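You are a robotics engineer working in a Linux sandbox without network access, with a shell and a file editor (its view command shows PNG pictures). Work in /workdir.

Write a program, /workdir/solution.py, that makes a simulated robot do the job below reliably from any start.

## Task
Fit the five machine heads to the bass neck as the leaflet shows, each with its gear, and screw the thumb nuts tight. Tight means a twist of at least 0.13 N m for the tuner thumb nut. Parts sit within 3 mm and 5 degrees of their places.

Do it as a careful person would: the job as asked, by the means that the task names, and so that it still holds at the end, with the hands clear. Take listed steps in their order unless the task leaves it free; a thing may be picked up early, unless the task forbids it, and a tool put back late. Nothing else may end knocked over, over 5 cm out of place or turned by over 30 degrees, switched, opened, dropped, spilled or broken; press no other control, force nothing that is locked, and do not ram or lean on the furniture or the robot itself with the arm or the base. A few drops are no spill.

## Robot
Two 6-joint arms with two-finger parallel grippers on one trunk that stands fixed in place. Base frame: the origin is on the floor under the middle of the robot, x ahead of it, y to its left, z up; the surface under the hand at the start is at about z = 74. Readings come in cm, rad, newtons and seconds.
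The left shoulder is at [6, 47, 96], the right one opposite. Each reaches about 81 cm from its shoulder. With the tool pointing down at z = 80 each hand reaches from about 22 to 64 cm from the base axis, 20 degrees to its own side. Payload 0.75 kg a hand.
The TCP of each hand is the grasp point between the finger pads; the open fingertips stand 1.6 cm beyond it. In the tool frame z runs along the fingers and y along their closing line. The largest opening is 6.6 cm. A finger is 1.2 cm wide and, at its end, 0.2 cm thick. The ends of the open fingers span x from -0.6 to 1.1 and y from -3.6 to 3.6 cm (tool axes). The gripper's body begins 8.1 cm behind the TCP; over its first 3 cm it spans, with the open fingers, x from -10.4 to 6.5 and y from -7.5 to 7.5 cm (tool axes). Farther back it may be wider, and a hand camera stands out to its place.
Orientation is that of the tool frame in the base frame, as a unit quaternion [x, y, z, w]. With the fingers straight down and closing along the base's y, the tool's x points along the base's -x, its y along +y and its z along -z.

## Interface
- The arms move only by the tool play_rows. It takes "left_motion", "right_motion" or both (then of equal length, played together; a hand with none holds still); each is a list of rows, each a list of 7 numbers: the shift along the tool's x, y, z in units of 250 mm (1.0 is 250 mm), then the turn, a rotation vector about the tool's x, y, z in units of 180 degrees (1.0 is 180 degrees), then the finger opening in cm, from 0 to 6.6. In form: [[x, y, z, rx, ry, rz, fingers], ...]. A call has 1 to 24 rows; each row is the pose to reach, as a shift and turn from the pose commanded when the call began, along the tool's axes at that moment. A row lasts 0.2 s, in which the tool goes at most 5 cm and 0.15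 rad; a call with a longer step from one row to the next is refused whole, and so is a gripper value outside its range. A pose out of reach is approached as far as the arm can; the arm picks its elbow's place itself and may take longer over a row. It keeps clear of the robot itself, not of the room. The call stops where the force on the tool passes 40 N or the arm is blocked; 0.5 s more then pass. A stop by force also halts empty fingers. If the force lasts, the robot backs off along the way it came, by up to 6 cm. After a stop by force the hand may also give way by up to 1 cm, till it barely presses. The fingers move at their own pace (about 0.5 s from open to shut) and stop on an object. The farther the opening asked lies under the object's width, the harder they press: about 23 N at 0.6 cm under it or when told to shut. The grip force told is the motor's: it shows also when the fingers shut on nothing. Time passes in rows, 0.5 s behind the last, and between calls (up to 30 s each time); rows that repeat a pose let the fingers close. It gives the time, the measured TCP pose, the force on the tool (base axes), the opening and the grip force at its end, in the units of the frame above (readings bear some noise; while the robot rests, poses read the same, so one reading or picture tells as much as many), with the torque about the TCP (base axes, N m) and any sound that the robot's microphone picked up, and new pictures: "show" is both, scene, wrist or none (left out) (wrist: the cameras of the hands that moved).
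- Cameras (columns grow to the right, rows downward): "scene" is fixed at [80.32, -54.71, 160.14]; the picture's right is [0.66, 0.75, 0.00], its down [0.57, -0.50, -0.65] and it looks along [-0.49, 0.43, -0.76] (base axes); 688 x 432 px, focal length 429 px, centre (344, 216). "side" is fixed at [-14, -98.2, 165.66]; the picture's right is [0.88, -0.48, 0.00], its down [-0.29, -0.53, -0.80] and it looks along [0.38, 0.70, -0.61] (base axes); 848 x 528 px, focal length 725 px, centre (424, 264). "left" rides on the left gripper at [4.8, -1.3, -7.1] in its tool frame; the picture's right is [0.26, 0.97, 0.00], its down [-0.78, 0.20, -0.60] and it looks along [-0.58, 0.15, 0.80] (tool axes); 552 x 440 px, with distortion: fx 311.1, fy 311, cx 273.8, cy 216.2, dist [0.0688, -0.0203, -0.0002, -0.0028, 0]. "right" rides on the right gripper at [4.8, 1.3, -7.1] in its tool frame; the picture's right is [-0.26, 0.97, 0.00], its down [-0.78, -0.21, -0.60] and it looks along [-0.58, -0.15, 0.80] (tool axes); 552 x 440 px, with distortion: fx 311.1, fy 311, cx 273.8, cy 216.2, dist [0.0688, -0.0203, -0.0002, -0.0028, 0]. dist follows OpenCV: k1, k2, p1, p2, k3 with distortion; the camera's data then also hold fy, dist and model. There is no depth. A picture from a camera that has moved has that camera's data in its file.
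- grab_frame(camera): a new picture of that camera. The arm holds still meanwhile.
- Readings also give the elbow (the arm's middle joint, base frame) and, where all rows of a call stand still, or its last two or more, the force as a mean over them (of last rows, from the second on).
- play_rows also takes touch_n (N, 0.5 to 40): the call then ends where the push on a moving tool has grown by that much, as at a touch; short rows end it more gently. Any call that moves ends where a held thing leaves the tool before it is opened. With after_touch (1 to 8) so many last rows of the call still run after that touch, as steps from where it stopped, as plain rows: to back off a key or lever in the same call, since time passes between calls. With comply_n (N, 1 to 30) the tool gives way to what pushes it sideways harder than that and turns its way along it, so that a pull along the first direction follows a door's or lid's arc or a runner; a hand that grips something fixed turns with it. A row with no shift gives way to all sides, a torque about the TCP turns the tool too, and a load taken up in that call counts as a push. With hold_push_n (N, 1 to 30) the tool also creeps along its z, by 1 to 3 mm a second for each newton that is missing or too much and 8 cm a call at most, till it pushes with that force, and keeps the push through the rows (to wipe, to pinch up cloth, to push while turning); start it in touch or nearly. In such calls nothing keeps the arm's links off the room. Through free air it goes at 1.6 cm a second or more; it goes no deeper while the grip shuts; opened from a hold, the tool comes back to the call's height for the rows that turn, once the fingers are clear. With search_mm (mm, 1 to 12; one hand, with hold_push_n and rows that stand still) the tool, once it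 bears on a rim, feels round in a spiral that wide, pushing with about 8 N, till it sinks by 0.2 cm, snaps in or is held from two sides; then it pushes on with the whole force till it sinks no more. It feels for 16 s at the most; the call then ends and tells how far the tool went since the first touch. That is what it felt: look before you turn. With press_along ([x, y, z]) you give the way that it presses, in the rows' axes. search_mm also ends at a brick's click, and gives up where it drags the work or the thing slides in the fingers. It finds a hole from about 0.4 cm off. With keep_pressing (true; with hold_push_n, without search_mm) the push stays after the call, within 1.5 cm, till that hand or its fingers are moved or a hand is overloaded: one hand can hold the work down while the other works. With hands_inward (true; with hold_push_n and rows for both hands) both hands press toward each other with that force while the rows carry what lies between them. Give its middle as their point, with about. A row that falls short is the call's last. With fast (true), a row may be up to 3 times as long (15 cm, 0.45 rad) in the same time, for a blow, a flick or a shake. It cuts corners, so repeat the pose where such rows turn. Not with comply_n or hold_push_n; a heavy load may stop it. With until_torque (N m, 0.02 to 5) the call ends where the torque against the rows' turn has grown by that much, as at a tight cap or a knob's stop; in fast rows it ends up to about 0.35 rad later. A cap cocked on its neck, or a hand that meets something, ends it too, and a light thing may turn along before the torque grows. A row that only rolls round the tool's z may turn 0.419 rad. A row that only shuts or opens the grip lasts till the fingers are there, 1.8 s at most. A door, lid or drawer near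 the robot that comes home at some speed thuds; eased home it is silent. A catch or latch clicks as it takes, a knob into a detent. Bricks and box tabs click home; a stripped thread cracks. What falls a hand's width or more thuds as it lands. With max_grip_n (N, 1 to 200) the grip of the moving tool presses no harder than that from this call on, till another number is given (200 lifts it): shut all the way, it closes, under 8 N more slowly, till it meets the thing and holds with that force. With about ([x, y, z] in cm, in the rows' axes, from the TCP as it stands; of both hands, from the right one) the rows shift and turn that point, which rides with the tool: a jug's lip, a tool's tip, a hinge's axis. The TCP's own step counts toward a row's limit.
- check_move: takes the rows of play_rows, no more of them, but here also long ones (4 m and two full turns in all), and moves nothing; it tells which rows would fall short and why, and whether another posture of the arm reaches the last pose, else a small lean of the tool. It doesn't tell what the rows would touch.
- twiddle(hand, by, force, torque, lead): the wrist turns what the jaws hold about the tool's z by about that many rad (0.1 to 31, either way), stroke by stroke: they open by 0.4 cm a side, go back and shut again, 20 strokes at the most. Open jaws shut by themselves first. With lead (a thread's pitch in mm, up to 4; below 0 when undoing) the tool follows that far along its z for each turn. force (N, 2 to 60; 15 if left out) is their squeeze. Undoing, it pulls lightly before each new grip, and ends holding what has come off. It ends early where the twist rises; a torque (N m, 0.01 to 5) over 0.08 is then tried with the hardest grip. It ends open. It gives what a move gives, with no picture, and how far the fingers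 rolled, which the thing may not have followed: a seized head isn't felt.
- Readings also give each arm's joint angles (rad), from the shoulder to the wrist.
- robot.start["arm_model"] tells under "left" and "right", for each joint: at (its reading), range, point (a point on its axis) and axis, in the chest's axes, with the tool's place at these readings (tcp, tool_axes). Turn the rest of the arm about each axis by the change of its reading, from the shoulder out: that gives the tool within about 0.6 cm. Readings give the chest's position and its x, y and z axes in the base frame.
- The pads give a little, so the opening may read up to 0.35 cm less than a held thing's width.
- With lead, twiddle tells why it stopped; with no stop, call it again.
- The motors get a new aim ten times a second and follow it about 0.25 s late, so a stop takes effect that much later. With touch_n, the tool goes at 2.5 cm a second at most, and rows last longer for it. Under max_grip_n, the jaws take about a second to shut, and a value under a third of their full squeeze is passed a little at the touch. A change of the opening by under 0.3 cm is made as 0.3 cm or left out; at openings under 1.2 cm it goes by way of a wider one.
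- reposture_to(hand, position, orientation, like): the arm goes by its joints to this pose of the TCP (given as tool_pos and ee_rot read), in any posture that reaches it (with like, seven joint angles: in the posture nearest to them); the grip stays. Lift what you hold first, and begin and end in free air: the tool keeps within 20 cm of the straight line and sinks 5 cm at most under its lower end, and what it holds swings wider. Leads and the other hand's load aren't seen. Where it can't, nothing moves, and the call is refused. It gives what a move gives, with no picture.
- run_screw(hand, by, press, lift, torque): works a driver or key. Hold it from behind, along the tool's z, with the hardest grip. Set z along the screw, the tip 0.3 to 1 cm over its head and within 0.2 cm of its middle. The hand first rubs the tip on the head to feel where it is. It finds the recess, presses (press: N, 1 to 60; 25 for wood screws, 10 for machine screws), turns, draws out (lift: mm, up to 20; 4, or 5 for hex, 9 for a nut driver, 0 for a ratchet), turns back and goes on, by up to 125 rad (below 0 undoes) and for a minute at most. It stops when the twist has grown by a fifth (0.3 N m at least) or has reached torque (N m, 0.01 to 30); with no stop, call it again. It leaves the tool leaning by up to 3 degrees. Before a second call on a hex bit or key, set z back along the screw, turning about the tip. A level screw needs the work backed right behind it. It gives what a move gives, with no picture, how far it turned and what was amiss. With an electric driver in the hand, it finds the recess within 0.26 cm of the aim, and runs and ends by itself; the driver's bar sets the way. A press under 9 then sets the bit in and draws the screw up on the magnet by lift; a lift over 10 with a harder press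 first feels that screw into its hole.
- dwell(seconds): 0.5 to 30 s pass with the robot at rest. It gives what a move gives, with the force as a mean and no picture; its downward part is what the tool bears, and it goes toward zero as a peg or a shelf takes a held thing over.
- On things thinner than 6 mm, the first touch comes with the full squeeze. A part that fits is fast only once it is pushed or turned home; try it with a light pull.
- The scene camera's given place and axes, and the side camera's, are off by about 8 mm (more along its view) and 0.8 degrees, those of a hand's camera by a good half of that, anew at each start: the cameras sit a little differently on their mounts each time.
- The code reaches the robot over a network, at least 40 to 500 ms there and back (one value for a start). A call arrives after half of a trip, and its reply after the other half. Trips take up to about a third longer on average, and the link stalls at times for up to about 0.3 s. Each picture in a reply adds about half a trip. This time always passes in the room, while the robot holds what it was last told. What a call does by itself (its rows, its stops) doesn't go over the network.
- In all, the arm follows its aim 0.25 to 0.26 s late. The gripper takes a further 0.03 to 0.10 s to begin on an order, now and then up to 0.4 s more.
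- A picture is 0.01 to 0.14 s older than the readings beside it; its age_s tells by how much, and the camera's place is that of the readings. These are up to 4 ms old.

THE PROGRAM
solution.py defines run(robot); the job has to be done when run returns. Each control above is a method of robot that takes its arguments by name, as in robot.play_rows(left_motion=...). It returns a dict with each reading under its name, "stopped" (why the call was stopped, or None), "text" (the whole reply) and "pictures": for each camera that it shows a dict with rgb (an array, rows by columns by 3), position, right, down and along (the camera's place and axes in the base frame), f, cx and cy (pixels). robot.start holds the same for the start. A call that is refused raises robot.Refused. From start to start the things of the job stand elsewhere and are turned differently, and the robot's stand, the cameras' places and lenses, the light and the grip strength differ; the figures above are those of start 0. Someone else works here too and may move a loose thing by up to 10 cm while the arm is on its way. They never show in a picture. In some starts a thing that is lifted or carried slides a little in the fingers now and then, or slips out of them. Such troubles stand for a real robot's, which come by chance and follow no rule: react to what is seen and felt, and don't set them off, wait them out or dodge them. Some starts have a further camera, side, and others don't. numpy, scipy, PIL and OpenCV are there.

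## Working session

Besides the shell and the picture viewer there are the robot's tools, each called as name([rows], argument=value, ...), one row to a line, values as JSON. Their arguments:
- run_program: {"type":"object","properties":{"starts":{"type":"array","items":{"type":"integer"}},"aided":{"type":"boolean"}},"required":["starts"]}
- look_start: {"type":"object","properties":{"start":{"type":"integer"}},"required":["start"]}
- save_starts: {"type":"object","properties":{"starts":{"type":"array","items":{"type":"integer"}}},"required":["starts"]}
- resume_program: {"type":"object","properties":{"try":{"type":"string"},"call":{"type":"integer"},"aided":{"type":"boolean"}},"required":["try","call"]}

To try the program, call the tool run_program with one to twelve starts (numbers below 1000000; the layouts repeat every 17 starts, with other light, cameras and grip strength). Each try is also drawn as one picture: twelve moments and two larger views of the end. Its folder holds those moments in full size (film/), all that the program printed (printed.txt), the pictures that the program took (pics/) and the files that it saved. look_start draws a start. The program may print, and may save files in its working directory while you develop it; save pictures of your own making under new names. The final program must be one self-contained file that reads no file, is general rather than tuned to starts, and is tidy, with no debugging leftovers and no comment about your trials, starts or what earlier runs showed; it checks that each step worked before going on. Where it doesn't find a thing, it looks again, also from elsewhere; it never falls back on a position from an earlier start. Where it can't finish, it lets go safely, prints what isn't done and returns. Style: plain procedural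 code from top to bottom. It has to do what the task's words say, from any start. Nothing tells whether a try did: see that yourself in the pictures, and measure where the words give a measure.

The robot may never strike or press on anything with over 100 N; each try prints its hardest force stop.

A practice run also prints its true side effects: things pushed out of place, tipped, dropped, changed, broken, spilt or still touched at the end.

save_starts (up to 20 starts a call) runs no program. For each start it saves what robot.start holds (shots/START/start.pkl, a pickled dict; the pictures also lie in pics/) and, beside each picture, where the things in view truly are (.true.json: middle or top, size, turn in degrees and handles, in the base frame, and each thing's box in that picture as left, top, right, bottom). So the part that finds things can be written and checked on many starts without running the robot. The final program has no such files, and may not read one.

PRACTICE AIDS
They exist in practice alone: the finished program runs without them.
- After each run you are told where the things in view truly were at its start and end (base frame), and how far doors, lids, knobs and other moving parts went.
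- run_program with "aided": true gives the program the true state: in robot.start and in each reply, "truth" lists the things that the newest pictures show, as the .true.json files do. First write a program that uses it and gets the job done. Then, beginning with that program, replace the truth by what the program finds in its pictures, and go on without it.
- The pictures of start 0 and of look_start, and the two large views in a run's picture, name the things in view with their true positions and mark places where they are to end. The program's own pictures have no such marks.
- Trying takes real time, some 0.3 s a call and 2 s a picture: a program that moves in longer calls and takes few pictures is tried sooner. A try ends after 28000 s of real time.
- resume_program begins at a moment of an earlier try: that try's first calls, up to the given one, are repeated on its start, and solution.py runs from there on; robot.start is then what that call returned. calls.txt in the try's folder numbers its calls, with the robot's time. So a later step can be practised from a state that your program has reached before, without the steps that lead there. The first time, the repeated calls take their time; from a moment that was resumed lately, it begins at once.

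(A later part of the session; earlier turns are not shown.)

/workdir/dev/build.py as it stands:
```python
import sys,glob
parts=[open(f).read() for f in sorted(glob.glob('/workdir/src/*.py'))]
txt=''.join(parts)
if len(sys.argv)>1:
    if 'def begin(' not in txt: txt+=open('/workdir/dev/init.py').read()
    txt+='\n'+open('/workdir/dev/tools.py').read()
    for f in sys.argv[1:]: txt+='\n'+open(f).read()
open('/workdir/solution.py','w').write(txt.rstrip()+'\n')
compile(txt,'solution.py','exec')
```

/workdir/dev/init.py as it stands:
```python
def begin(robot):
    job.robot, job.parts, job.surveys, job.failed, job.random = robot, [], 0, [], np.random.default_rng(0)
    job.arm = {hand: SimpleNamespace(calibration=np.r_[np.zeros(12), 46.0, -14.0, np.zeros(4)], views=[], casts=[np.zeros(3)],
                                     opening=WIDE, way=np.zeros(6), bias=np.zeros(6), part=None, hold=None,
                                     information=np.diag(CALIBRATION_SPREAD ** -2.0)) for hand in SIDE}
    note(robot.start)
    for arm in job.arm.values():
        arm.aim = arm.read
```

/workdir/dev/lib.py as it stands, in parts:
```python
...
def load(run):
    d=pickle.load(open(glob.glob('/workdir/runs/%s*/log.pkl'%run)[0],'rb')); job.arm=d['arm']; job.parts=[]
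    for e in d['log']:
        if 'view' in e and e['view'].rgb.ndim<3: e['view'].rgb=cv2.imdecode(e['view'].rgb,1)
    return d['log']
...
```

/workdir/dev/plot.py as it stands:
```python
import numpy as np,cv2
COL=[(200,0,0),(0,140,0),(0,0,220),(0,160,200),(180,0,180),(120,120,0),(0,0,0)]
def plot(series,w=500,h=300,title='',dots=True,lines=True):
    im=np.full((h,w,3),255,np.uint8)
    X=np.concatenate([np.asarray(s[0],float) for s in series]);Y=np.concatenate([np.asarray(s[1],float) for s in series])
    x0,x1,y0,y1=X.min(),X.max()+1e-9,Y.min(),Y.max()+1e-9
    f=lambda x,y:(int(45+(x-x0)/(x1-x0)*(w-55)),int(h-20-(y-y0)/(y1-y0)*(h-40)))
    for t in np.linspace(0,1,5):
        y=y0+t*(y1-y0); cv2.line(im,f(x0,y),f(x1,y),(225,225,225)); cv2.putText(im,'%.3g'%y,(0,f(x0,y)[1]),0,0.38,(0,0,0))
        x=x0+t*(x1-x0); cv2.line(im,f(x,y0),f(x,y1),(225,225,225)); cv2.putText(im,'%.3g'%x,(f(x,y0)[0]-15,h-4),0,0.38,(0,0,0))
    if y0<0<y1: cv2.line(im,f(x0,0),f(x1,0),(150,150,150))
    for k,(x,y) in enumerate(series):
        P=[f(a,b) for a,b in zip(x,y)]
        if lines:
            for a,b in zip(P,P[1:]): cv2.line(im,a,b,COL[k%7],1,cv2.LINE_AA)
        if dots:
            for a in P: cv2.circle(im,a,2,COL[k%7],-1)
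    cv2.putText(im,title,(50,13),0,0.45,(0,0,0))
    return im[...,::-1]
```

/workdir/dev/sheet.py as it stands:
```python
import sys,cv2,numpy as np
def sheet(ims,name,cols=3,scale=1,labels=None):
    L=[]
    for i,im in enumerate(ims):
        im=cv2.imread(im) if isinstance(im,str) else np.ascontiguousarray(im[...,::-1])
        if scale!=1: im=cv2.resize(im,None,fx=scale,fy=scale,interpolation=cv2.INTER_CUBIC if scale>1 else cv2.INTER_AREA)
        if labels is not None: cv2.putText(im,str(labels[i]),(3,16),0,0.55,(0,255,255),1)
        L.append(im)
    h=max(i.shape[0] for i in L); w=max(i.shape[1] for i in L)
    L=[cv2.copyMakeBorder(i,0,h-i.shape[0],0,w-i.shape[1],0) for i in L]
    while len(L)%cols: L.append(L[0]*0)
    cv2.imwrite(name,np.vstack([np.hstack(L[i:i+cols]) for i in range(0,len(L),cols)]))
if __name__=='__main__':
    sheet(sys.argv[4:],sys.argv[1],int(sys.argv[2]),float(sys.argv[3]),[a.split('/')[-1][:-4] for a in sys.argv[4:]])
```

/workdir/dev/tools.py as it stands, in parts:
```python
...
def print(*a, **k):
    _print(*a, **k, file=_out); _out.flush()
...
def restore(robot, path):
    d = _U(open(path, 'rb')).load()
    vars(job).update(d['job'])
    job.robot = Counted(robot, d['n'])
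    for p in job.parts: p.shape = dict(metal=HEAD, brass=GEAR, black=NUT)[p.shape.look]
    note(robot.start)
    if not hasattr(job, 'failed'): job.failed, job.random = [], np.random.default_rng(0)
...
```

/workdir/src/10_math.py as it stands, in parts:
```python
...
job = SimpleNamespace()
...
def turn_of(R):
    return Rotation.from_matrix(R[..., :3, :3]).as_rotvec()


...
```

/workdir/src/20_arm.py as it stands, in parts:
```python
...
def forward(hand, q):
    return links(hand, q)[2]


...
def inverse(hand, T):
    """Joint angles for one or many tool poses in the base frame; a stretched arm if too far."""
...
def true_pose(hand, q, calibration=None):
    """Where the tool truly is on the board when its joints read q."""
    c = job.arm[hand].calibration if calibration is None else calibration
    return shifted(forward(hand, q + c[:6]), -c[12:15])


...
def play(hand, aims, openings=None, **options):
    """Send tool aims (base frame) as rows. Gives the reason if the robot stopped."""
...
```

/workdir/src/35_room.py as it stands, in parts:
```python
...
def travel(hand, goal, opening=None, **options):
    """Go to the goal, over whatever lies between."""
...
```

resume_program(try="030_start5", call=599)

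```text
start 5: the program ran to its end; ended at 1443 s after 114 calls; force stops 0; side effects: head nut is still touched; picture: runs/033_start5/film.png
truly, at the start (base frame, cm): machine head middle [50.9, 43.9, 75.1], turned -163.0 degrees; tuner gear middle [31.9, -16.0, 76.4], turned -90.0 degrees; machine head middle [36.8, 23.4, 76.5], turned -111.0 degrees; tuner gear middle [31.9, -21.6, 76.4], turned -90.0 degrees; machine head middle [48.3, 23.0, 77.8], turned 135.0 degrees; tuner gear middle [31.9, -27.2, 76.4], turned -90.0 degrees; machine head middle [33.2, 47.3, 75.2], turned 74.0 degrees; tuner gear middle [31.9, -32.8, 76.4], turned -90.0 degrees; machine head middle [22.3, 6.4, 75.8], turned -121.0 degrees; tuner gear middle [31.9, -38.4, 76.4], turned -90.0 degrees; tuner thumb nut middle [27.0, -5.8, 75.8], turned 24.0 degrees; tuner thumb nut middle [36.9, -22.9, 75.8], turned -174.0 degrees; tuner thumb nut middle [47.4, -12.4, 75.8], turned -123.0 degrees; tuner thumb nut middle [26.4, -14.4, 75.8], turned 69.0 degrees; tuner thumb nut middle [28.0, -40.3, 75.8], turned -95.0 degrees; neck work board middle [38.1, -12.5, 76.3], turned -90.0 degrees
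truly, at the end (base frame, cm): machine head middle [37.3, 1.7, 78.4], turned -90.0 degrees; tuner gear middle [44.2, 4.8, 79.7], turned -152.0 degrees; machine head middle [46.9, 0.1, 78.4], turned 91.0 degrees; tuner gear middle [44.2, -0.9, 79.8], turned -16.0 degrees; machine head middle [46.9, 5.8, 78.4], turned 90.0 degrees; tuner gear middle [40.0, -3.1, 79.7], turned -22.0 degrees; machine head middle [37.2, 7.6, 78.4], turned -92.0 degrees; tuner gear middle [40.0, 2.8, 79.7], turned 158.0 degrees; machine head middle [37.3, -4.1, 78.4], turned -90.0 degrees; tuner gear middle [40.0, 8.5, 79.7], turned 103.0 degrees; tuner thumb nut middle [44.2, -0.9, 81.2], turned -127.0 degrees; tuner thumb nut middle [36.9, -22.9, 75.8], turned -174.0 degrees; tuner thumb nut middle [47.4, -12.4, 75.8], turned -123.0 degrees; tuner thumb nut middle [26.4, -14.4, 75.8], turned 69.0 degrees; tuner thumb nut middle [28.0, -40.3, 75.8], turned -95.0 degrees; neck work board middle [38.1, -12.5, 76.3], turned -90.0 degrees
```

```bash
cd /workdir; tail -n +17 runs/033_start5/out.txt | cut -c1-330 | grep -v "lower 0.[59]"
```

```text
PLAN right 10.0 [-11.078   6.642  75.3  ] [ 6.242 11.61  80.6  ] 0.030415105164276916
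   last look q 0.85 [ 0.   -0.01 -0.  ] 0.1
   last look q 0.76 [ 0.01 -0.01 -0.  ] 0.1
613 t1252 r at part at [-10.65   6.21  77.17] F [-1.1 -3.7  3.5] M [-0.09  0.07  0.07] w 2.92 g 0 miss [-0.01  0.07  0.06] [ 0.  -0.2 -0.1] 
614 t1253 r shut at [-10.58   6.29  77.15] F [ 0.6 -2.   2.6] M [-0.01  0.1   0.07] w 1.60 g 28 miss [0.06 0.15 0.03] [ 0.2 -0.4 -0. ] 
   hold n 23 share 0.61 like 0.86 w 1.60 [ 0.07  0.04 -0.03] [ 0.2 -8.1  0. ]
619 t1267 r lower 1.40 got [ 0.1  -0.06  1.36] at [ 5.77 11.65 83.83] F [15.3 19.1 -2.8] M [-0.08  0.11  0.11] w 1.60 g 30 
   hold n 24 share 0.81 like 0.90 w 1.60 [-0.01  0.01 -0.03] [ 0.  -0.8  0. ]
   stud q 0.73 [ 0.02 -0.1   0.09]
checkpoint stud call 620 clock 1267.8
offset (0, 0)
623 t1272 r lower 0.45 got [-0.03  0.08  0.59] at [ 5.66 11.69 83.15] F [-3.2 -3.5  2.1] M [-0.11  0.12  0.07] w 1.60 g 29 
624 t1273 r lower 0.35 got [0.1  0.11 0.43] at [ 5.77 11.72 82.98] F [10.8 15.7 -2.5] M [-0.03  0.1   0.08] w 1.60 g 29 
625 t1274 r lower -0.30 got [0.15 0.14 0.01] at [ 5.82 11.75 82.56] F [-7.8 -9.6  3.3] M [ 0.1  -0.11 -0.06] w 1.60 g 29 
   ==>  [0.15 0.14 0.01]
offset (0.1, 0)
629 t1280 r lower 0.45 got [-0.05 -0.    0.33] at [ 5.74 11.61 82.89] F [12.5 18.4 -3.5] M [-0.05  0.08 -0.08] w 1.60 g 29 
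630 t1281 r lower 0.35 got [0.06 0.06 0.52] at [ 5.83 11.67 83.07] F [1.2 0.5 2.5] M [-0.07  0.15  0.02] w 1.60 g 28 
631 t1283 r lower -0.30 got [0.01 0.01 0.  ] at [ 5.79 11.63 82.56] F [ -8.6 -10.8   4.1] M [-0.08 -0.08 -0.12] w 1.60 g 29 
   ==>  [0.11 0.01 0.  ]
offset (-0.1, 0)
635 t1288 r lower 0.45 got [0.1  0.23 0.81] at [ 5.68 11.83 83.37] F [ 9.5 12.7 -0.6] M [-0.11  0.05  0.08] w 1.60 g 29 
636 t1289 r lower 0.35 got [0.04 0.12 0.52] at [ 5.62 11.73 83.08] F [11.9 16.5 -2. ] M [-0.1   0.07  0.09] w 1.60 g 29 
637 t1292 r lower -0.30 got [ 0.01  0.03 -0.15] at [ 5.59 11.64 82.4 ] F [4.8 7.8 6.5] M [-0.18  0.11  0.08] w 1.60 g 29 
   ==>  [-0.09  0.03 -0.15]
offset (0, 0.1)
641 t1297 r lower 0.45 got [-0.12 -0.07  0.27] at [ 5.58 11.65 82.83] F [-11.2 -15.   -1.6] M [ 0.08 -0.09  0.  ] w 1.60 g 29 
642 t1298 r lower 0.35 got [-0.04 -0.05  0.36] at [ 5.65 11.67 82.92] F [11.4 16.3 -3.6] M [-0.15  0.29  0.08] w 1.60 g 29 
643 t1300 r lower -0.30 got [-0.01 -0.01  0.01] at [ 5.67 11.7  82.57] F [-0.8  0.5  4.1] M [-0.24  0.29 -0.08] w 1.60 g 29 
   ==>  [-0.01  0.09  0.01]
offset (0, -0.1)
647 t1305 r lower 0.45 got [0.07 0.01 0.24] at [ 5.75 11.51 82.8 ] F [2.  1.8 2.3] M [-0.02  0.04  0.05] w 1.60 g 29 
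648 t1306 r lower 0.35 got [-0.02 -0.11  0.21] at [ 5.66 11.41 82.77] F [-10.2 -12.7   0.9] M [0.04 0.02 0.04] w 1.60 g 29 
649 t1308 r lower -0.30 got [ 0.1   0.15 -0.  ] at [ 5.77 11.65 82.55] F [2.6 3.4 4.5] M [-0.09  0.12  0.05] w 1.60 g 30 
   ==>  [ 0.1   0.05 -0.  ]
offset (0.2, 0)
653 t1313 r lower 0.45 got [-0.17  0.06  0.38] at [ 5.72 11.68 82.94] F [ 1.9  4.7 -5.4] M [ 0.09  0.   -0.06] w 1.60 g 29 
654 t1314 r lower 0.35 got [-0.17  0.05  0.4 ] at [ 5.72 11.67 82.96] F [-1.9 -1.6 -4.9] M [ 0.07 -0.02 -0.07] w 1.60 g 29 
655 t1316 r lower -0.30 got [-0.15  0.1  -0.01] at [ 5.74 11.71 82.55] F [-2.2 -0.3  4.5] M [-0.32  0.26  0.01] w 1.60 g 29 
   ==>  [ 0.05  0.1  -0.01]
offset (-0.2, 0)
659 t1320 r lower 0.45 got [ 0.07 -0.17  0.31] at [ 5.55 11.46 82.86] F [-10.5 -14.5   0.5] M [ 0.06 -0.06  0.11] w 1.60 g 29 
660 t1321 r lower 0.35 got [ 0.07 -0.16  0.32] at [ 5.55 11.47 82.87] F [ -9.7 -13.6  -1.2] M [ 0.11 -0.03  0.15] w 1.60 g 29 
661 t1323 r lower -0.30 got [ 0.09 -0.01 -0.13] at [ 5.57 11.61 82.42] F [-11.6 -17.8   1.6] M [-0.03 -0.05  0.08] w 1.60 g 29 
   ==>  [-0.11 -0.01 -0.13]
offset (0, 0.2)
665 t1328 r lower 0.45 got [-0.02 -0.06  0.28] at [ 5.67 11.77 82.84] F [ -8.3 -13.    0.3] M [ 0.16 -0.01 -0.03] w 1.60 g 29 
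666 t1330 r lower 0.35 got [0.02 0.07 0.62] at [ 5.7  11.88 83.18] F [ 8.7 12.7 -3.6] M [ 0.03 -0.07 -0.08] w 1.60 g 29 
667 t1332 r lower -0.30 got [-0.02 -0.07 -0.13] at [ 5.67 11.75 82.43] F [-5.4 -7.3  4.1] M [-0.16  0.18 -0.07] w 1.60 g 29 
   ==>  [-0.02  0.13 -0.13]
offset (0, -0.2)
671 t1337 r lower 0.45 got [-0.07  0.18  0.41] at [ 5.61 11.59 82.97] F [13.6 19.4 -3.2] M [-0.06  0.01 -0.08] w 1.60 g 29 
672 t1338 r lower 0.35 got [-0.06  0.2   0.36] at [ 5.62 11.6  82.92] F [-6.6 -7.4  0. ] M [ 0.28 -0.15 -0.06] w 1.60 g 29 
673 t1340 r lower -0.30 got [-0.09  0.18 -0.04] at [ 5.59 11.58 82.52] F [3.3 5.8 2.5] M [-0.02  0.1   0.03] w 1.60 g 29 
   ==>  [-0.09 -0.02 -0.04]
offset (0.3, 0)
677 t1345 r lower 0.45 got [-0.   -0.2   0.37] at [ 5.99 11.43 82.93] F [-12.  -18.2   0.7] M [ 0.11 -0.03  0.09] w 1.60 g 29 
678 t1346 r lower 0.35 got [0.13 0.06 0.44] at [ 6.11 11.66 83.  ] F [14.9 18.3 -2.3] M [-0.11  0.16  0.07] w 1.60 g 28 
679 t1348 r lower -0.30 got [ 0.07 -0.01  0.02] at [ 6.05 11.61 82.57] F [-6.3 -8.9  3.9] M [-0.11  0.13 -0.04] w 1.60 g 29 
   ==>  [ 0.37 -0.01  0.02]
offset (0, 0.3)
683 t1353 r lower 0.45 got [-0.02 -0.02  0.22] at [ 5.66 11.9  82.77] F [14.1 20.5 -2.5] M [-0.06  0.09  0.08] w 1.60 g 29 
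684 t1354 r lower 0.35 got [-0.04  0.    0.2 ] at [ 5.64 11.92 82.76] F [-7.  -8.5  1.2] M [ 0.15 -0.06 -0.04] w 1.60 g 29 
685 t1356 r lower -0.30 got [-0.03  0.    0.03] at [ 5.66 11.91 82.59] F [-11.9 -14.8   3.8] M [ 0.03 -0.12  0.08] w 1.60 g 29 
   ==>  [-0.03  0.3   0.03]
offset (0, 0)
689 t1361 r lower 0.45 got [-0.02 -0.06  0.29] at [ 5.67 11.56 82.85] F [4.5 4.4 2.4] M [-0.09  0.11  0.09] w 1.60 g 29 
690 t1362 r lower 0.35 got [-0.04 -0.06  0.25] at [ 5.65 11.56 82.81] F [-5.3 -8.8  1.9] M [ 0.12 -0.05 -0.07] w 1.60 g 29 
691 t1364 r lower -0.30 got [-0.    0.04 -0.13] at [ 5.68 11.65 82.43] F [-0.5 -3.1  4.8] M [-0.16  0.09 -0.08] w 1.60 g 30 
   ==>  [-0.    0.04 -0.13]
search from (0.3, 0)
   hold n 20 share 0.57 like 0.79 w 1.60 [ 0.17  0.   -0.05] [  0.  -10.1   0. ]
695 t1369 r lower 0.45 got [-0.34 -0.01 -0.01] at [ 5.66 11.61 82.55] F [-13.  -15.9  -0.4] M [-0.02  0.14  0.02] w 1.60 g 29 
696 t1370 r lower 0.35 got [-0.3   0.09  0.06] at [ 5.69 11.71 82.62] F [ 7.7 12.4 -4.1] M [-0.17  0.31  0.03] w 1.60 g 29 
697 t1372 r lower 0.25 got [-0.28  0.09  0.33] at [ 5.71 11.71 82.89] F [ -9.3 -10.5  -5.2] M [ 0.07  0.08 -0.1 ] w 1.60 g 29 
698 t1391 r searched at [ 6.7  12.08 81.94] F [-0.9 -2.8  6.4] M [-0.03 -0.19 -0.05] w 1.60 g 29 
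the right tool went since the first touch: [-0.14, 0.0, 0.0]
   ==>  [ 1.11  0.55 -0.59]
search from (0, -0.3)
   hold n 23 share 0.57 like 0.80 w 1.60 [ 0.05  0.04 -0.08] [ 0.1 -1.3  0. ]
702 t1396 r lower 0.45 got [0.36 0.39 0.36] at [ 6.01 11.67 82.91] F [2.8 2.5 1.1] M [ 0.1  -0.16 -0.03] w 1.60 g 29 
703 t1398 r lower 0.35 got [ 0.03 -0.62  0.02] at [ 5.74 10.72 82.58] F [-3.  -5.2  4.4] M [ 0.17 -0.2  -0.06] w 1.60 g 29 
704 t1399 r lower 0.25 got [-0.06 -0.4   0.03] at [ 5.64 10.94 82.59] F [-1.3 -3.5  5. ] M [-0.15  0.03 -0.14] w 1.60 g 29 
705 t1416 r searched at [ 5.56 11.06 82.57] F [ 9.  12.1  7.9] M [-0.01  0.07 -0.02] w 1.60 g 29 
the right tool went since the first touch: [0.04, -0.04, -0.01]
   ==>  [-0.12 -0.55  0.01]
search from (-0.2, 0.2)
   hold n 22 share 0.55 like 0.79 w 1.60 [ 0.13  0.02 -0.08] [ 0.1 -8.3 -0. ]
709 t1421 r lower 0.45 got [-0.24 -0.48  0.02] at [ 5.27 11.35 82.58] F [ -7.3 -10.4   1.3] M [-0.18  0.02  0.13] w 1.60 g 29 
710 t1423 r lower 0.35 got [-0.11 -0.24  0.07] at [ 5.38 11.58 82.63] F [-0.9 -1.9  1.2] M [-0.15  0.04  0.07] w 1.60 g 29 
711 t1424 r lower 0.25 got [-0.1  -0.21  0.15] at [ 5.39 11.62 82.71] F [-11.3 -17.2  -0.5] M [ 0.02 -0.1   0.09] w 1.60 g 29 
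712 t1442 r searched at [ 5.48 11.79 82.33] F [-15.4 -27.7  10.2] M [ 0.11 -0.17 -0.14] w 1.60 g 30 
the right tool went since the first touch: [0.01, 0.12, -0.05]
   ==>  [-0.19  0.08 -0.22]
```

```bash
cd /workdir && cat > /tmp/t.py <<'EOF'
exec(open('/workdir/dev/lib.py').read())
L=[e for e in load('033_start5') if e['tag']=='follow']
prev=None
for e in L[8:62]:
    a=e['aims'][-1]; d=(a-e['q'])*1000
    A=forward(e['hand'],a); Q=forward(e['hand'],e['q'])
    print(e['n'],'move',((e['q']-e['q0'])*1000).round(0),'aim-q',d.round(1),'way',e['way'].astype(int),'cart',(A-Q)[:3,3].round(2),(1000*turn_of(A[:3,:3]@Q[:3,:3].T)).round(0))
print(e['q'])
EOF
python3 /tmp/t.py
```

```text
615 move [  3. -37.  -2. -10.  35.   6.] aim-q [  1.7 -19.6   0.3   7.5   0.3   0.7] way [ 1 -1 -1 -1  1  1] cart [0.   0.37 0.92] [19. -5. -4.]
618 move [  -86.   417.  -982.  -367.   552. -3753.] aim-q [ -3.2 -18.3  41.8  -0.9 -21.6   6.9] way [-1  1  1 -1 -1  1] cart [-0.04 -0.39 -0.18] [-1.  1. -7.]
619 move [  0. -20.  35.  -6. -22.   6.] aim-q [  7.2 -38.   29.5   0.2 -14.8   6.4] way [ 1 -1  1 -1 -1  1] cart [-0.33  0.31  1.37] [ 20. -13.   3.]
621 move [  2.  -1.  10.   1. -10.   1.] aim-q [  4.8 -37.5  34.3  -0.2 -18.7   6.6] way [ 1 -1  1 -1 -1  1] cart [-0.24  0.18  1.18] [ 19. -13.   1.]
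622 move [-0.  4.  7. -1. -6.  3.] aim-q [ -3.9  -9.7  32.6   0.1 -21.4   4.8] way [-1  1  1 -1 -1  1] cart [ 0.02 -0.34 -0.41] [-0.  2. -5.]
623 move [-1.  1. -1.  2. -4. -1.] aim-q [ -3.6 -10.6  38.2  -2.6 -24.4   6. ] way [-1  1  1 -1 -1  1] cart [ 0.   -0.41 -0.52] [-3.  0. -5.]
624 move [  1.   1.   5.  -7. -11.   6.] aim-q [ -4.5 -39.   38.7   2.1 -19.2   1.6] way [-1 -1  1 -1 -1  1] cart [ 0.11 -0.21  1.13] [17. -9. -3.]
625 move [-0.  8. -1. -0. -7.  1.] aim-q [ -4.7 -12.4  50.4   5.8 -26.2  -4. ] way [-1  1  1  1 -1 -1] cart [-0.24 -0.57 -0.81] [-7. 12.  2.]
627 move [ -1.  -8. -14.   5.  24.  -5.] aim-q [ -5.4 -40.8  36.5   2.6 -17.1  -5.5] way [-1 -1 -1  1  1 -1] cart [ 0.17 -0.21  1.31] [ 18. -10.   2.]
628 move [-0.  8.  8. -3. -4. -2.] aim-q [ -5.1 -17.2  37.4   3.  -22.6  -1.9] way [-1  1  1 -1 -1 -1] cart [ 0.02 -0.35 -0.12] [ 4.  2. -0.]
629 move [-2. -5.  4.  7. -7. -3.] aim-q [ -3.7 -42.9  34.6  -0.6 -19.4   1.3] way [-1 -1  1  1 -1 -1] cart [ 0.21 -0.08  1.51] [ 22. -16.  -2.]
630 move [  2.  -6.   8.  -9. -10.   7.] aim-q [  3.7  -7.8  22.7   3.7 -10.4   1.5] way [ 1  1 -1 -1 -1  1] cart [-0.39 -0.02 -0.24] [-1.  6.  3.]
631 move [-1. 13. -9.  4.  5. -2.] aim-q [ -4.9  -9.8  35.2   3.4 -25.1  -0.8] way [-1  1 -1  1 -1 -1] cart [ 0.01 -0.33 -0.48] [ 2.  4. -1.]
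633 move [  4. -11.  -8.  -2.  24.   1.] aim-q [  3.4 -45.2  43.7   2.6 -23.2   2.9] way [ 1 -1  1 -1  1  1] cart [-0.25  0.12  1.35] [ 22. -12.   4.]
634 move [-0. -1.  2.  1. -2.  2.] aim-q [ -5.3 -40.3  47.1   3.3 -30.7   2.7] way [-1 -1  1  1 -1  1] cart [ 0.14 -0.19  0.96] [ 22. -11.  -4.]
635 move [  0.   1.   4.   0. -13.  -0.] aim-q [ -5.7 -40.2  53.3   0.8 -28.3   3.3] way [-1 -1  1 -1 -1  1] cart [ 0.08 -0.39  0.76] [13. -8. -5.]
636 move [-0.  1.  7. -0. -4.  1.] aim-q [ -6.  -40.4  49.7   0.7 -29.    2.9] way [-1 -1  1 -1 -1  1] cart [ 0.16 -0.32  0.89] [ 17. -10.  -4.]
637 move [ -0.  -1.  26.  -2. -27.   4.] aim-q [ -6.   -4.5  32.    1.7 -18.6   1.1] way [-1  1  1 -1 -1  1] cart [ 0.01 -0.51 -0.71] [-6.  7. -5.]
639 move [  0.  -0. -13.   1.  20.  -7.] aim-q [-6.4 -8.   7.8  3.8 -1.  -3.4] way [-1  1 -1  1  1 -1] cart [ 0.2  -0.26  0.22] [ 3.  2. -4.]
640 move [-0.  1.  5.  1. -8. -1.] aim-q [-6.3 -5.7  7.6  2.7 -1.2 -0.9] way [-1  1 -1  1  1 -1] cart [ 0.19 -0.28  0.1 ] [ 1.  3. -6.]
641 move [ -1.  11. -31.   3.  28.   1.] aim-q [ -5.8 -12.8  23.8  -0.8 -18.6   4.7] way [-1  1 -1  1  1  1] cart [ 0.24 -0.26  0.05] [ 7. -5. -7.]
642 move [ 0. -1.  0. -3. -2.  5.] aim-q [ -5.7 -40.5  29.9  -2.2 -23.    0.9] way [-1 -1  1 -1 -1  1] cart [ 0.42 -0.04  1.52] [ 26. -21.  -3.]
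643 move [ -0.   0.  12.  -0. -16.   0.] aim-q [ -5.5  -6.4  28.4  -3.1 -25.1  -3.8] way [-1  1  1 -1 -1 -1] cart [ 0.21 -0.33 -0.46] [ 0. -3.  3.]
645 move [ -3. -13.   4.  -3.  16.  -4.] aim-q [ -4.9 -43.5  27.3   1.1 -20.8  -3.2] way [-1 -1  1 -1  1 -1] cart [0.36 0.05 1.77] [ 30. -20.   1.]
646 move [ -0.   0. -17.   0.   5.   0.] aim-q [  4.2 -40.2  48.9   2.7 -34.9   3.1] way [ 1 -1  1  1 -1  1] cart [-0.27  0.2   0.91] [ 23. -12.   6.]
647 move [ -1.  -2.  34.   4. -32.  -2.] aim-q [  5.3  -9.2  27.8   0.6 -13.    6.1] way [ 1  1  1  1 -1  1] cart [-0.45 -0.05 -0.3 ] [-3.  4.  1.]
648 move [ 1.  4. -7. -3. 13.  3.] aim-q [  4.8 -11.1  25.9   1.1 -19.1   5.7] way [ 1  1 -1 -1  1  1] cart [-0.32  0.1  -0.12] [ 5. -1.  2.]
649 move [  1.   2.   3.   0. -19.   5.] aim-q [  4.3  -6.8  32.7   3.5 -16.6   4.3] way [ 1  1  1  1 -1  1] cart [-0.5  -0.12 -0.6 ] [-5.  9.  2.]
651 move [ -1.  10. -41.   6.  48.  -7.] aim-q [ -6.2 -15.5  27.6   0.9 -21.6  -3.9] way [-1  1 -1  1  1 -1] cart [ 0.23 -0.25  0.09] [ 8. -4.  1.]
652 move [ -0.   1.   7.   2. -12.  -1.] aim-q [ -5.9 -41.2  29.7  -3.2 -19.4  -1.4] way [-1 -1  1 -1 -1 -1] cart [ 0.41 -0.11  1.57] [ 23. -20.  -1.]
653 move [ 0.  0. -1.  0.  1. -0.] aim-q [ -7.  -41.8  31.7  -5.3 -22.6  -1.9] way [-1 -1  1 -1 -1 -1] cart [ 0.51 -0.16  1.56] [ 23. -23.  -1.]
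654 move [-0. -1.  1.  0. -0. -0.] aim-q [ -7.9 -40.9  32.9  -7.5 -26.6  -2.2] way [-1 -1  1 -1 -1 -1] cart [ 0.61 -0.19  1.48] [ 23. -26.  -0.]
655 move [ 0.  7.  1. -0. -7. -1.] aim-q [ -9.  -12.5  41.7 -10.1 -37.3   5.6] way [-1  1  1 -1 -1  1] cart [ 0.47 -0.54 -0.47] [  2. -12.  -7.]
657 move [  2. -31.  36.  -6. -16.   1.] aim-q [  4.  -37.   17.4  -3.6  -4.7   8.1] way [ 1 -1  1 -1  1  1] cart [-0.07  0.2   1.67] [ 19. -17.  -3.]
658 move [  1.   3.   8.  -3. -12.   6.] aim-q [ 2.8 -8.9 10.5  0.6 -1.5  3.9] way [ 1  1 -1  1  1  1] cart [-0.21  0.01  0.2 ] [ 1.  1. -1.]
659 move [ 0.  4. -9. -1. 16.  1.] aim-q [  3.  -10.3  11.9   4.4  -7.6   3.9] way [ 1  1 -1  1  1  1] cart [-0.22  0.16  0.24] [ 8.  0. -0.]
660 move [-0.  2. -4.  2.  3.  1.] aim-q [  3.9 -10.7  13.3   5.7 -11.2   3.9] way [ 1  1 -1  1  1  1] cart [-0.26  0.24  0.22] [11. -0.  1.]
661 move [ 1. 10. -5.  1. -7.  2.] aim-q [  3.8 -13.7  29.2   6.6 -21.4   4.7] way [ 1  1  1  1 -1  1] cart [-0.37  0.12 -0.08] [10.  2.  1.]
663 move [ -4.   5. -38.   8.  29.  -7.] aim-q [ -2.  -14.6  14.6   0.4  -5.5  -1.9] way [-1  1 -1  1  1 -1] cart [ 0.05 -0.12  0.42] [ 4. -3.  1.]
664 move [ 0. -5. -3. -2. -0.  0.] aim-q [  6.8 -34.   26.6   0.4 -14.7   4.3] way [ 1 -1  1 -1 -1  1] cart [-0.3   0.32  1.22] [ 19. -12.   5.]
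665 move [ 4. 10.  6. -4. -2.  4.] aim-q [  5.  -12.4  26.4   3.2 -16.8   1.1] way [ 1  1  1 -1 -1  1] cart [-0.38  0.11 -0.07] [4. 1. 6.]
666 move [-1. -8.  3.  5. -5. -2.] aim-q [ -3.2 -34.5  26.3   1.2 -16.4  -3.4] way [-1 -1  1  1 -1 -1] cart [ 0.18 -0.01  1.26] [ 20. -13.   3.]
667 move [-0. 10.  6. -3. -8.  0.] aim-q [  6.3  -6.8  29.5  -0.7 -24.4   3.5] way [ 1  1  1 -1 -1  1] cart [-0.39  0.11 -0.47] [ 2. -1.  7.]
669 move [ -1. -25.  21.   1.  -3.  -2.] aim-q [ -5.5 -44.5  35.7   1.5 -17.   -5.3] way [-1 -1  1  1 -1 -1] cart [ 0.22 -0.19  1.55] [ 21. -14.   2.]
670 move [ 0. -3.  7. -1. -6.  1.] aim-q [ -5.8 -37.8  34.1   0.2 -19.4  -5. ] way [-1 -1  1 -1 -1 -1] cart [ 0.26 -0.2   1.21] [ 18. -13.   2.]
671 move [ -0.  -1.  11.   1. -12.  -0.] aim-q [ -7.1 -36.7  28.7  -0.7 -11.1  -5.4] way [-1 -1  1 -1 -1 -1] cart [ 0.31 -0.3   1.3 ] [ 14. -12.   0.]
672 move [-0.  1. -0.  0. -1. -4.] aim-q [-8.4 -8.7 29.5 -1.5 -7.7 -1.7] way [-1  1  1 -1  1 -1] cart [ 0.12 -0.71 -0.39] [-12.   7.  -5.]
673 move [ -0.   0.  13.   0. -15.  -0.] aim-q [-9.6 -1.7 24.4 -3.4 -5.5  7.8] way [-1  1  1 -1 -1  1] cart [ 0.2  -0.79 -0.64] [-14.   8. -16.]
675 move [ -8.   5. -37.  -1.  48.  -4.] aim-q [-3.6  1.2  0.5 -0.5 -4.4 -3.2] way [-1  1 -1 -1  1 -1] cart [ 0.21 -0.09 -0.08] [ 1. -2.  0.]
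676 move [ 2.  9. -8. -2. -2.  1.] aim-q [  3.4  -4.9  13.9   1.1 -11.8   2.6] way [ 1  1 -1 -1 -1  1] cart [-0.21  0.11 -0.13] [ 3. -0.  3.]
677 move [  1.  11. -20.   1.  12.  -1.] aim-q [  4.  -13.   29.2   3.2 -27.1   4.7] way [ 1  1 -1  1 -1  1] cart [-0.26  0.2  -0.11] [12. -3.  3.]
678 move [ -0.  -9.  15.   1. -26.   7.] aim-q [  4.9 -34.6  24.3   2.6 -11.8  -0.1] way [ 1 -1  1  1 -1  1] cart [-0.23  0.28  1.32] [ 19. -11.   6.]
679 move [ 2.  8. -1. -4.  1.  1.] aim-q [  4.1  -6.2  32.6   4.  -23.   -5.6] way [ 1  1  1 -1 -1 -1] cart [-0.43 -0.01 -0.63] [-1.  6. 13.]
681 move [  7.   0. -36.   2.  39.  -1.] aim-q [  4.2 -43.   40.7   5.  -27.7  -2.5] way [ 1 -1 -1  1  1 -1] cart [-0.23  0.31  1.33] [ 27. -13.  10.]
[ 0.942  1.002  0.696 -0.163  1.362 -1.969]
```

```bash
cd /workdir && cat > exp/e18.py <<'EOF'
@guarded
def run(robot):
    restore(robot,'/workdir/runs/030_start5/cp_brass.pkl')
    hand='right'; arm=job.arm[hand]
    q0=np.array([0.942,0.9,0.75,-0.163,1.362,-1.969])
    travel(hand,true_pose(hand,q0))
    a=inverse(hand,arm.aim)
    def go(tag,d,n=1):
        nonlocal a
        a=a+np.array(d)/1000; q=arm.q
        play(hand,[forward(hand,a)]*n)
        print(tag,'step',d,'moved',((arm.q-q)*1000).round(1),'aim-q',((a-arm.q)*1000).round(1),'tcp',(arm.read[:3,3]).round(2))
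    for k in range(4): go('still',[0]*6)
    for j,size in ((4,2),(2,3),(3,2)):
        for s in [1]*7+[-1]*7:
            d=[0]*6; d[j]=s*size; go('j%d'%(j+1),d)
    for k in range(8): go('flip',[0,10*(-1)**k,0,0,0,0])
    for k in range(8): go('flip5',[0,10*(-1)**k,0,0,0,0],5)
    for k in range(8): go('big5',[0,0,0,0,20*(-1)**k,0])
EOF
python3 dev/build.py exp/e18.py
```

```text
(no output)
```

resume_program(try="030_start5", call=599)

```text
start 5: the program ran to its end; ended at 1297 s after 72 calls; force stops 0; side effects: none; picture: runs/034_start5/film.png
truly, at the start (base frame, cm): machine head middle [50.9, 43.9, 75.1], turned -163.0 degrees; tuner gear middle [31.9, -16.0, 76.4], turned -90.0 degrees; machine head middle [36.8, 23.4, 76.5], turned -111.0 degrees; tuner gear middle [31.9, -21.6, 76.4], turned -90.0 degrees; machine head middle [48.3, 23.0, 77.8], turned 135.0 degrees; tuner gear middle [31.9, -27.2, 76.4], turned -90.0 degrees; machine head middle [33.2, 47.3, 75.2], turned 74.0 degrees; tuner gear middle [31.9, -32.8, 76.4], turned -90.0 degrees; machine head middle [22.3, 6.4, 75.8], turned -121.0 degrees; tuner gear middle [31.9, -38.4, 76.4], turned -90.0 degrees; tuner thumb nut middle [27.0, -5.8, 75.8], turned 24.0 degrees; tuner thumb nut middle [36.9, -22.9, 75.8], turned -174.0 degrees; tuner thumb nut middle [47.4, -12.4, 75.8], turned -123.0 degrees; tuner thumb nut middle [26.4, -14.4, 75.8], turned 69.0 degrees; tuner thumb nut middle [28.0, -40.3, 75.8], turned -95.0 degrees; neck work board middle [38.1, -12.5, 76.3], turned -90.0 degrees
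truly, at the end (base frame, cm): machine head middle [37.4, 1.7, 78.4], turned -90.0 degrees; tuner gear middle [44.3, 4.9, 79.7], turned -152.0 degrees; machine head middle [47.0, 0.1, 78.4], turned 90.0 degrees; tuner gear middle [44.3, -0.9, 79.7], turned -16.0 degrees; machine head middle [47.0, 5.9, 78.4], turned 89.0 degrees; tuner gear middle [40.1, -3.0, 79.7], turned -22.0 degrees; machine head middle [37.4, 7.7, 78.4], turned -93.0 degrees; tuner gear middle [40.1, 2.8, 79.7], turned 158.0 degrees; machine head middle [37.4, -4.0, 78.4], turned -91.0 degrees; tuner gear middle [40.1, 8.6, 79.7], turned 102.0 degrees; tuner thumb nut middle [27.0, -5.8, 75.8], turned 24.0 degrees; tuner thumb nut middle [36.9, -22.9, 75.8], turned -174.0 degrees; tuner thumb nut middle [47.4, -12.4, 75.8], turned -123.0 degrees; tuner thumb nut middle [26.4, -14.4, 75.8], turned 69.0 degrees; tuner thumb nut middle [28.0, -40.3, 75.8], turned -95.0 degrees; neck work board middle [38.1, -12.5, 76.3], turned -90.0 degrees
```

```bash
cd /workdir; cat runs/034_start5/out.txt | sed 's/step //; s/  */ /g' | cut -c1-150
```

```text
still [0, 0, 0, 0, 0, 0] moved [-0.8 0.3 0.2 1.9 0.4 -1.1] aim-q [-5.2 2.1 11.5 0.1 -5.1 -8.9] tcp [43.47 -0.43 88.02]
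still [0, 0, 0, 0, 0, 0] moved [ 0.2 1.7 -2.6 -1. 2.7 0.1] aim-q [-5.5 0.4 14.1 1. -7.8 -9. ] tcp [43.47 -0.44 88. ]
still [0, 0, 0, 0, 0, 0] moved [-0.4 0.5 0.8 0. -1.3 -0.2] aim-q [-5.1 -0.1 13.4 1. -6.6 -8.8] tcp [43.49 -0.45 87.95]
still [0, 0, 0, 0, 0, 0] moved [-0.1 -0.4 1.4 -0. -1. 0.1] aim-q [-5. 0.3 11.9 1.1 -5.5 -8.9] tcp [43.49 -0.46 87.93]
j5 [0, 0, 0, 0, 2, 0] moved [-0.1 -0.3 1.6 -0. -1.3 0.1] aim-q [-4.9 0.6 10.3 1.1 -2.2 -9. ] tcp [43.49 -0.47 87.9 ]
j5 [0, 0, 0, 0, 2, 0] moved [-0.1 3.8 -4. -1.3 10.8 -0.8] aim-q [ -4.8 -3.2 14.3 2.4 -11. -8.2] tcp [43.43 -0.62 87.78]
j5 [0, 0, 0, 0, 2, 0] moved [-0.1 0.4 -0.5 0. 0. -0.1] aim-q [-4.6 -3.6 14.7 2.4 -9. -8. ] tcp [43.44 -0.62 87.77]
j5 [0, 0, 0, 0, 2, 0] moved [-0.3 -0.9 2.1 1.1 -3.1 -2.2] aim-q [-4.3 -2.7 12.7 1.3 -3.9 -5.9] tcp [43.45 -0.6 87.76]
j5 [0, 0, 0, 0, 2, 0] moved [ 0.2 0.8 4.8 -0.4 -1.1 0.8] aim-q [-4.5 -3.5 7.9 1.7 -0.8 -6.7] tcp [43.39 -0.67 87.56]
j5 [0, 0, 0, 0, 2, 0] moved [-0.1 0.2 0.7 -0.2 3.6 -0.3] aim-q [-4.4 -3.7 7.2 1.9 -2.4 -6.4] tcp [43.35 -0.75 87.52]
j5 [0, 0, 0, 0, 2, 0] moved [-0.1 -0.5 0.9 -0. -0.5 -0. ] aim-q [-4.3 -3.2 6.3 1.9 0. -6.3] tcp [43.35 -0.76 87.52]
j5 [0, 0, 0, 0, -2, 0] moved [ 0.2 -0.9 -0.4 -0.3 5.8 1.7] aim-q [-4.5 -2.3 6.6 2.1 -7.8 -8. ] tcp [43.29 -0.84 87.57]
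j5 [0, 0, 0, 0, -2, 0] moved [-0.1 1.7 -3. 0. 1.2 -0.3] aim-q [ -4.4 -4.1 9.6 2.1 -11. -7.7] tcp [43.31 -0.82 87.56]
j5 [0, 0, 0, 0, -2, 0] moved [-0.1 1.8 -2.8 0. 1. -0.2] aim-q [ -4.3 -5.9 12.4 2.1 -14. -7.5] tcp [43.33 -0.8 87.54]
j5 [0, 0, 0, 0, -2, 0] moved [ -0.3 7.8 -14.6 0.2 6.7 -1.4] aim-q [ -4. -13.7 27. 1.8 -22.7 -6.1] tcp [43.42 -0.71 87.53]
j5 [0, 0, 0, 0, -2, 0] moved [-0. 0.8 -1.9 0. 1.1 -0.2] aim-q [ -3.9 -14.5 28.9 1.8 -25.7 -5.9] tcp [43.43 -0.7 87.54]
j5 [0, 0, 0, 0, -2, 0] moved [ 0.2 -2.1 15.7 -0.6 -25.5 -2.7] aim-q [ -4.1 -12.4 13.2 2.4 -2.2 -3.1] tcp [43.52 -0.55 87.22]
j5 [0, 0, 0, 0, -2, 0] moved [-0.2 1.9 -1.9 0.8 2.7 -0.5] aim-q [ -3.9 -14.3 15.1 1.5 -6.9 -2.6] tcp [43.5 -0.57 87.16]
j3 [0, 0, 3, 0, 0, 0] moved [ 0.2 -0.5 1.7 0.6 1.7 2.1] aim-q [ -4.2 -13.8 16.4 0.9 -8.7 -4.7] tcp [43.44 -0.61 87.13]
j3 [0, 0, 3, 0, 0, 0] moved [-0.6 -0.4 14.9 1.4 -9.1 -1.3] aim-q [ -3.5 -13.4 4.5 -0.5 0.4 -3.4] tcp [43.35 -0.74 86.69]
j3 [0, 0, 3, 0, 0, 0] moved [-0. 0.7 -1.7 -3. 10.5 -2.4] aim-q [ -3.5 -14.1 9.2 2.5 -10.1 -1.1] tcp [43.3 -0.92 86.69]
j3 [0, 0, 3, 0, 0, 0] moved [ 0.2 -1.6 2.7 -0.8 -3.8 0.7] aim-q [ -3.7 -12.5 9.5 3.3 -6.3 -1.7] tcp [43.32 -0.9 86.71]
j3 [0, 0, 3, 0, 0, 0] moved [-0.3 -0.4 -6.5 2.7 10.6 -0. ] aim-q [ -3.4 -12.1 19. 0.6 -16.9 -1.7] tcp [43.26 -0.93 86.91]
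j3 [0, 0, 3, 0, 0, 0] moved [ 0. -0.1 -0.4 0. 0.5 -0.1] aim-q [ -3.4 -12. 22.4 0.6 -17.4 -1.6] tcp [43.26 -0.93 86.93]
j3 [0, 0, 3, 0, 0, 0] moved [ 0.2 1.6 2.8 0. -8.8 1.3] aim-q [ -3.7 -13.6 22.6 0.6 -8.6 -2.9] tcp [43.3 -0.84 86.76]
j3 [0, 0, -3, 0, 0, 0] moved [ 0.4 -0.8 2.2 -1.1 0.4 0.6] aim-q [ -4.1 -12.8 17.4 1.6 -9. -3.5] tcp [43.27 -0.88 86.74]
j3 [0, 0, -3, 0, 0, 0] moved [-0.7 -0.4 -6.2 0.3 6.5 -1.7] aim-q [ -3.4 -12.4 20.6 1.3 -15.5 -1.8] tcp [43.31 -0.89 86.95]
j3 [0, 0, -3, 0, 0, 0] moved [ -0.3 1. 2.7 0.3 -12.6 0.9] aim-q [ -3. -13.3 14.8 1. -2.8 -2.6] tcp [43.42 -0.75 86.83]
j3 [0, 0, -3, 0, 0, 0] moved [-0.3 0. 1.3 0.8 1.3 -0.5] aim-q [ -2.7 -13.4 10.5 0.3 -4.1 -2.2] tcp [43.39 -0.8 86.78]
j3 [0, 0, -3, 0, 0, 0] moved [ 0.3 -0.5 -12.9 -0.5 10.7 0.5] aim-q [ -3. -12.9 20.4 0.7 -14.9 -2.7] tcp [43.44 -0.73 87.2 ]
j3 [0, 0, -3, 0, 0, 0] moved [ 0.2 2.8 -15.1 -0.6 9.4 -1.2] aim-q [ -3.2 -15.7 32.6 1.3 -24.3 -1.6] tcp [43.52 -0.63 87.5 ]
j3 [0, 0, -3, 0, 0, 0] moved [ -0.1 -0.4 -0.9 -0.3 -10.3 0.6] aim-q [ -3.1 -15.3 30.5 1.7 -14. -2.2] tcp [43.66 -0.45 87.58]
j4 [0, 0, 0, 2, 0, 0] moved [-0.4 1.5 -2.8 0.9 4. -0.9] aim-q [ -2.7 -16.8 33.3 2.8 -18. -1.2] tcp [43.65 -0.48 87.57]
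j4 [0, 0, 0, 2, 0, 0] moved [ 0.1 -0.3 0.9 -0. -0.6 0.2] aim-q [ -2.8 -16.5 32.4 4.8 -17.4 -1.5] tcp [43.64 -0.48 87.56]
j4 [0, 0, 0, 2, 0, 0] moved [-0.1 0.4 -0.7 0. 0.3 -0.2] aim-q [ -2.7 -16.9 33.1 6.8 -17.7 -1.3] tcp [43.65 -0.48 87.56]
j4 [0, 0, 0, 2, 0, 0] moved [ 0.3 0.9 3.7 0.8 -6.2 1. ] aim-q [ -3. -17.7 29.4 8. -11.4 -2.3] tcp [43.64 -0.43 87.4 ]
j4 [0, 0, 0, 2, 0, 0] moved [ 0.2 0.6 -0.4 9.9 3.2 0.3] aim-q [ -3.2 -18.3 29.8 0.1 -14.6 -2.6] tcp [43.44 -0.36 87.34]
j4 [0, 0, 0, 2, 0, 0] moved [-0.8 -0.4 0.7 2.9 -1.1 -1.2] aim-q [ -2.4 -17.9 29.1 -0.8 -13.5 -1.4] tcp [43.44 -0.35 87.34]
j4 [0, 0, 0, 2, 0, 0] moved [-0.1 -0.5 1. -0. -0.5 -0. ] aim-q [ -2.3 -17.4 28.1 1.2 -13. -1.4] tcp [43.44 -0.36 87.34]
j4 [0, 0, 0, -2, 0, 0] moved [ 0. -0.8 1.9 -0. -1.1 0.2] aim-q [ -2.3 -16.6 26.2 -0.7 -12. -1.6] tcp [43.43 -0.37 87.33]
j4 [0, 0, 0, -2, 0, 0] moved [ 0.3 0.8 -1.5 -1. 2.5 0.2] aim-q [ -2.6 -17.3 27.7 -1.7 -14.5 -1.8] tcp [43.42 -0.39 87.33]
j4 [0, 0, 0, -2, 0, 0] moved [ 0. 0.4 1.6 -0.1 -2. 0.3] aim-q [ -2.6 -17.7 26.1 -3.7 -12.5 -2.1] tcp [43.42 -0.39 87.26]
j4 [0, 0, 0, -2, 0, 0] moved [ 0. -0.7 6.3 -2.8 -4.9 -0.8] aim-q [ -2.6 -17. 19.9 -2.8 -7.6 -1.3] tcp [43.44 -0.45 87.12]
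j4 [0, 0, 0, -2, 0, 0] moved [-0.2 0.8 -1.3 -2.7 1.2 0.1] aim-q [ -2.4 -17.8 21.1 -2.1 -8.9 -1.4] tcp [43.49 -0.49 87.12]
j4 [0, 0, 0, -2, 0, 0] moved [-0.7 -1.2 2.6 0. -1.5 -0.5] aim-q [ -1.7 -16.6 18.5 -4.2 -7.4 -0.9] tcp [43.51 -0.53 87.11]
j4 [0, 0, 0, -2, 0, 0] moved [ 0.2 -0.4 -4.4 -3.8 7.2 0.1] aim-q [ -1.9 -16.2 22.9 -2.4 -14.5 -1. ] tcp [43.54 -0.6 87.27]
flip [0, 10, 0, 0, 0, 0] moved [-0.7 7.1 -8.7 -0. 6.1 0.6] aim-q [ -1.3 -13.3 31.5 -2.3 -20.7 -1.6] tcp [43.58 -0.62 87.11]
flip [0, -10, 0, 0, 0, 0] moved [-0.1 1.5 -2.5 -0.6 -6.4 -1.4] aim-q [ -1.2 -24.8 34.1 -1.7 -14.3 -0.2] tcp [43.69 -0.49 87.12]
flip [0, 10, 0, 0, 0, 0] moved [ 0.6 1.5 6.4 -1.6 3. 1. ] aim-q [ -1.8 -16.3 27.7 -0.2 -17.3 -1.2] tcp [43.56 -0.66 86.82]
flip [0, -10, 0, 0, 0, 0] moved [-0.1 -1.5 2.2 -0. -0.7 0. ] aim-q [ -1.7 -24.8 25.5 -0.2 -16.6 -1.2] tcp [43.55 -0.68 86.84]
flip [0, 10, 0, 0, 0, 0] moved [ 0.1 0.5 -0.8 -3.6 -1.6 0.7] aim-q [ -1.8 -15.3 26.3 3.4 -14.9 -1.9] tcp [43.63 -0.68 86.85]
flip [0, -10, 0, 0, 0, 0] moved [-0.2 -0.3 9.9 -0.2 -9.7 -0.7] aim-q [ -1.6 -25. 16.4 3.6 -5.2 -1.3] tcp [43.62 -0.71 86.57]
flip [0, 10, 0, 0, 0, 0] moved [-0.1 -1.5 3.1 2.3 6.5 -0.8] aim-q [ -1.5 -13.5 13.3 1.3 -11.7 -0.4] tcp [43.48 -0.84 86.54]
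flip [0, -10, 0, 0, 0, 0] moved [ 0.2 2.5 -8.6 0.3 1.7 1.5] aim-q [ -1.7 -26.1 21.9 1. -13.5 -2. ] tcp [43.55 -0.72 86.66]
flip5 [0, 10, 0, 0, 0, 0] moved [ 0.6 -4.1 7.3 -5.4 -6.1 0.2] aim-q [ -2.3 -11.9 14.5 6.4 -7.4 -2.2] tcp [43.6 -0.76 86.7 ]
flip5 [0, -10, 0, 0, 0, 0] moved [-0.6 1.8 -4. 4.6 2.4 0.4] aim-q [ -1.7 -23.8 18.5 1.8 -9.7 -2.5] tcp [43.57 -0.71 86.7 ]
flip5 [0, 10, 0, 0, 0, 0] moved [ 0.5 2.2 6.6 0.3 -1.6 -0.8] aim-q [ -2.2 -16. 11.9 1.5 -8.1 -1.7] tcp [43.46 -0.8 86.36]
flip5 [0, -10, 0, 0, 0, 0] moved [-0. -1.7 -7.1 -0.8 10.6 0.6] aim-q [ -2.2 -24.2 19. 2.2 -18.7 -2.3] tcp [43.46 -0.84 86.67]
flip5 [0, 10, 0, 0, 0, 0] moved [ -0.3 -0.6 16.2 0.8 -21.8 0.4] aim-q [ -1.9 -13.7 2.9 1.5 3.1 -2.7] tcp [43.49 -0.78 86.23]
flip5 [0, -10, 0, 0, 0, 0] moved [-0.4 -1.3 1.3 0.6 7.1 -1.1] aim-q [ -1.4 -22.3 1.5 0.8 -4. -1.7] tcp [43.41 -0.92 86.25]
flip5 [0, 10, 0, 0, 0, 0] moved [-0.1 1.4 -4. 0.1 2.6 -0.5] aim-q [ -1.4 -13.7 5.5 0.7 -6.6 -1.2] tcp [43.43 -0.9 86.29]
flip5 [0, -10, 0, 0, 0, 0] moved [ 0.1 0.8 -3.5 1.1 1. -0.3] aim-q [ -1.5 -24.5 9.1 -0.3 -7.6 -0.8] tcp [43.44 -0.84 86.35]
big5 [0, 0, 0, 0, 20, 0] moved [ 0.4 -3.3 5.5 -4.5 14. 2.2] aim-q [ -1.9 -21.2 3.6 4.2 -1.5 -3.1] tcp [43.28 -1.18 86.36]
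big5 [0, 0, 0, 0, -20, 0] moved [ -0.5 -0.3 -0.2 2.7 -16.5 -1.7] aim-q [ -1.4 -20.9 3.9 1.5 -5. -1.4] tcp [43.45 -0.89 86.41]
big5 [0, 0, 0, 0, 20, 0] moved [-0.4 -2.9 7.7 -1.5 5.8 -0.3] aim-q [ -1. -18. -3.8 3. 9.1 -1.1] tcp [43.34 -1.14 86.33]
big5 [0, 0, 0, 0, -20, 0] moved [ 0.1 0.1 -6.1 3.2 0.8 -0.9] aim-q [ -1.1 -18.1 2.3 -0.2 -11.7 -0.2] tcp [43.36 -1. 86.51]
big5 [0, 0, 0, 0, 20, 0] moved [ 0. -2.7 3.6 -2.3 7.2 1.9] aim-q [ -1.1 -15.3 -1.3 2.1 1.1 -2.1] tcp [43.28 -1.19 86.55]
big5 [0, 0, 0, 0, -20, 0] moved [ 0.5 2. -5.9 -2.8 -11.5 -0.5] aim-q [ -1.6 -17.3 4.5 4.9 -7.3 -1.6] tcp [43.5 -0.92 86.65]
big5 [0, 0, 0, 0, 20, 0] moved [-0.1 -0.5 5.6 2.9 5.9 1.3] aim-q [ -1.4 -16.8 -1.1 2. 6.8 -2.9] tcp [43.32 -1.09 86.48]
big5 [0, 0, 0, 0, -20, 0] moved [-0.5 -4. 4. -2.3 -8.4 -1.5] aim-q [ -0.9 -12.9 -5.1 4.2 -4.8 -1.5] tcp [43.44 -1.04 86.61]
```

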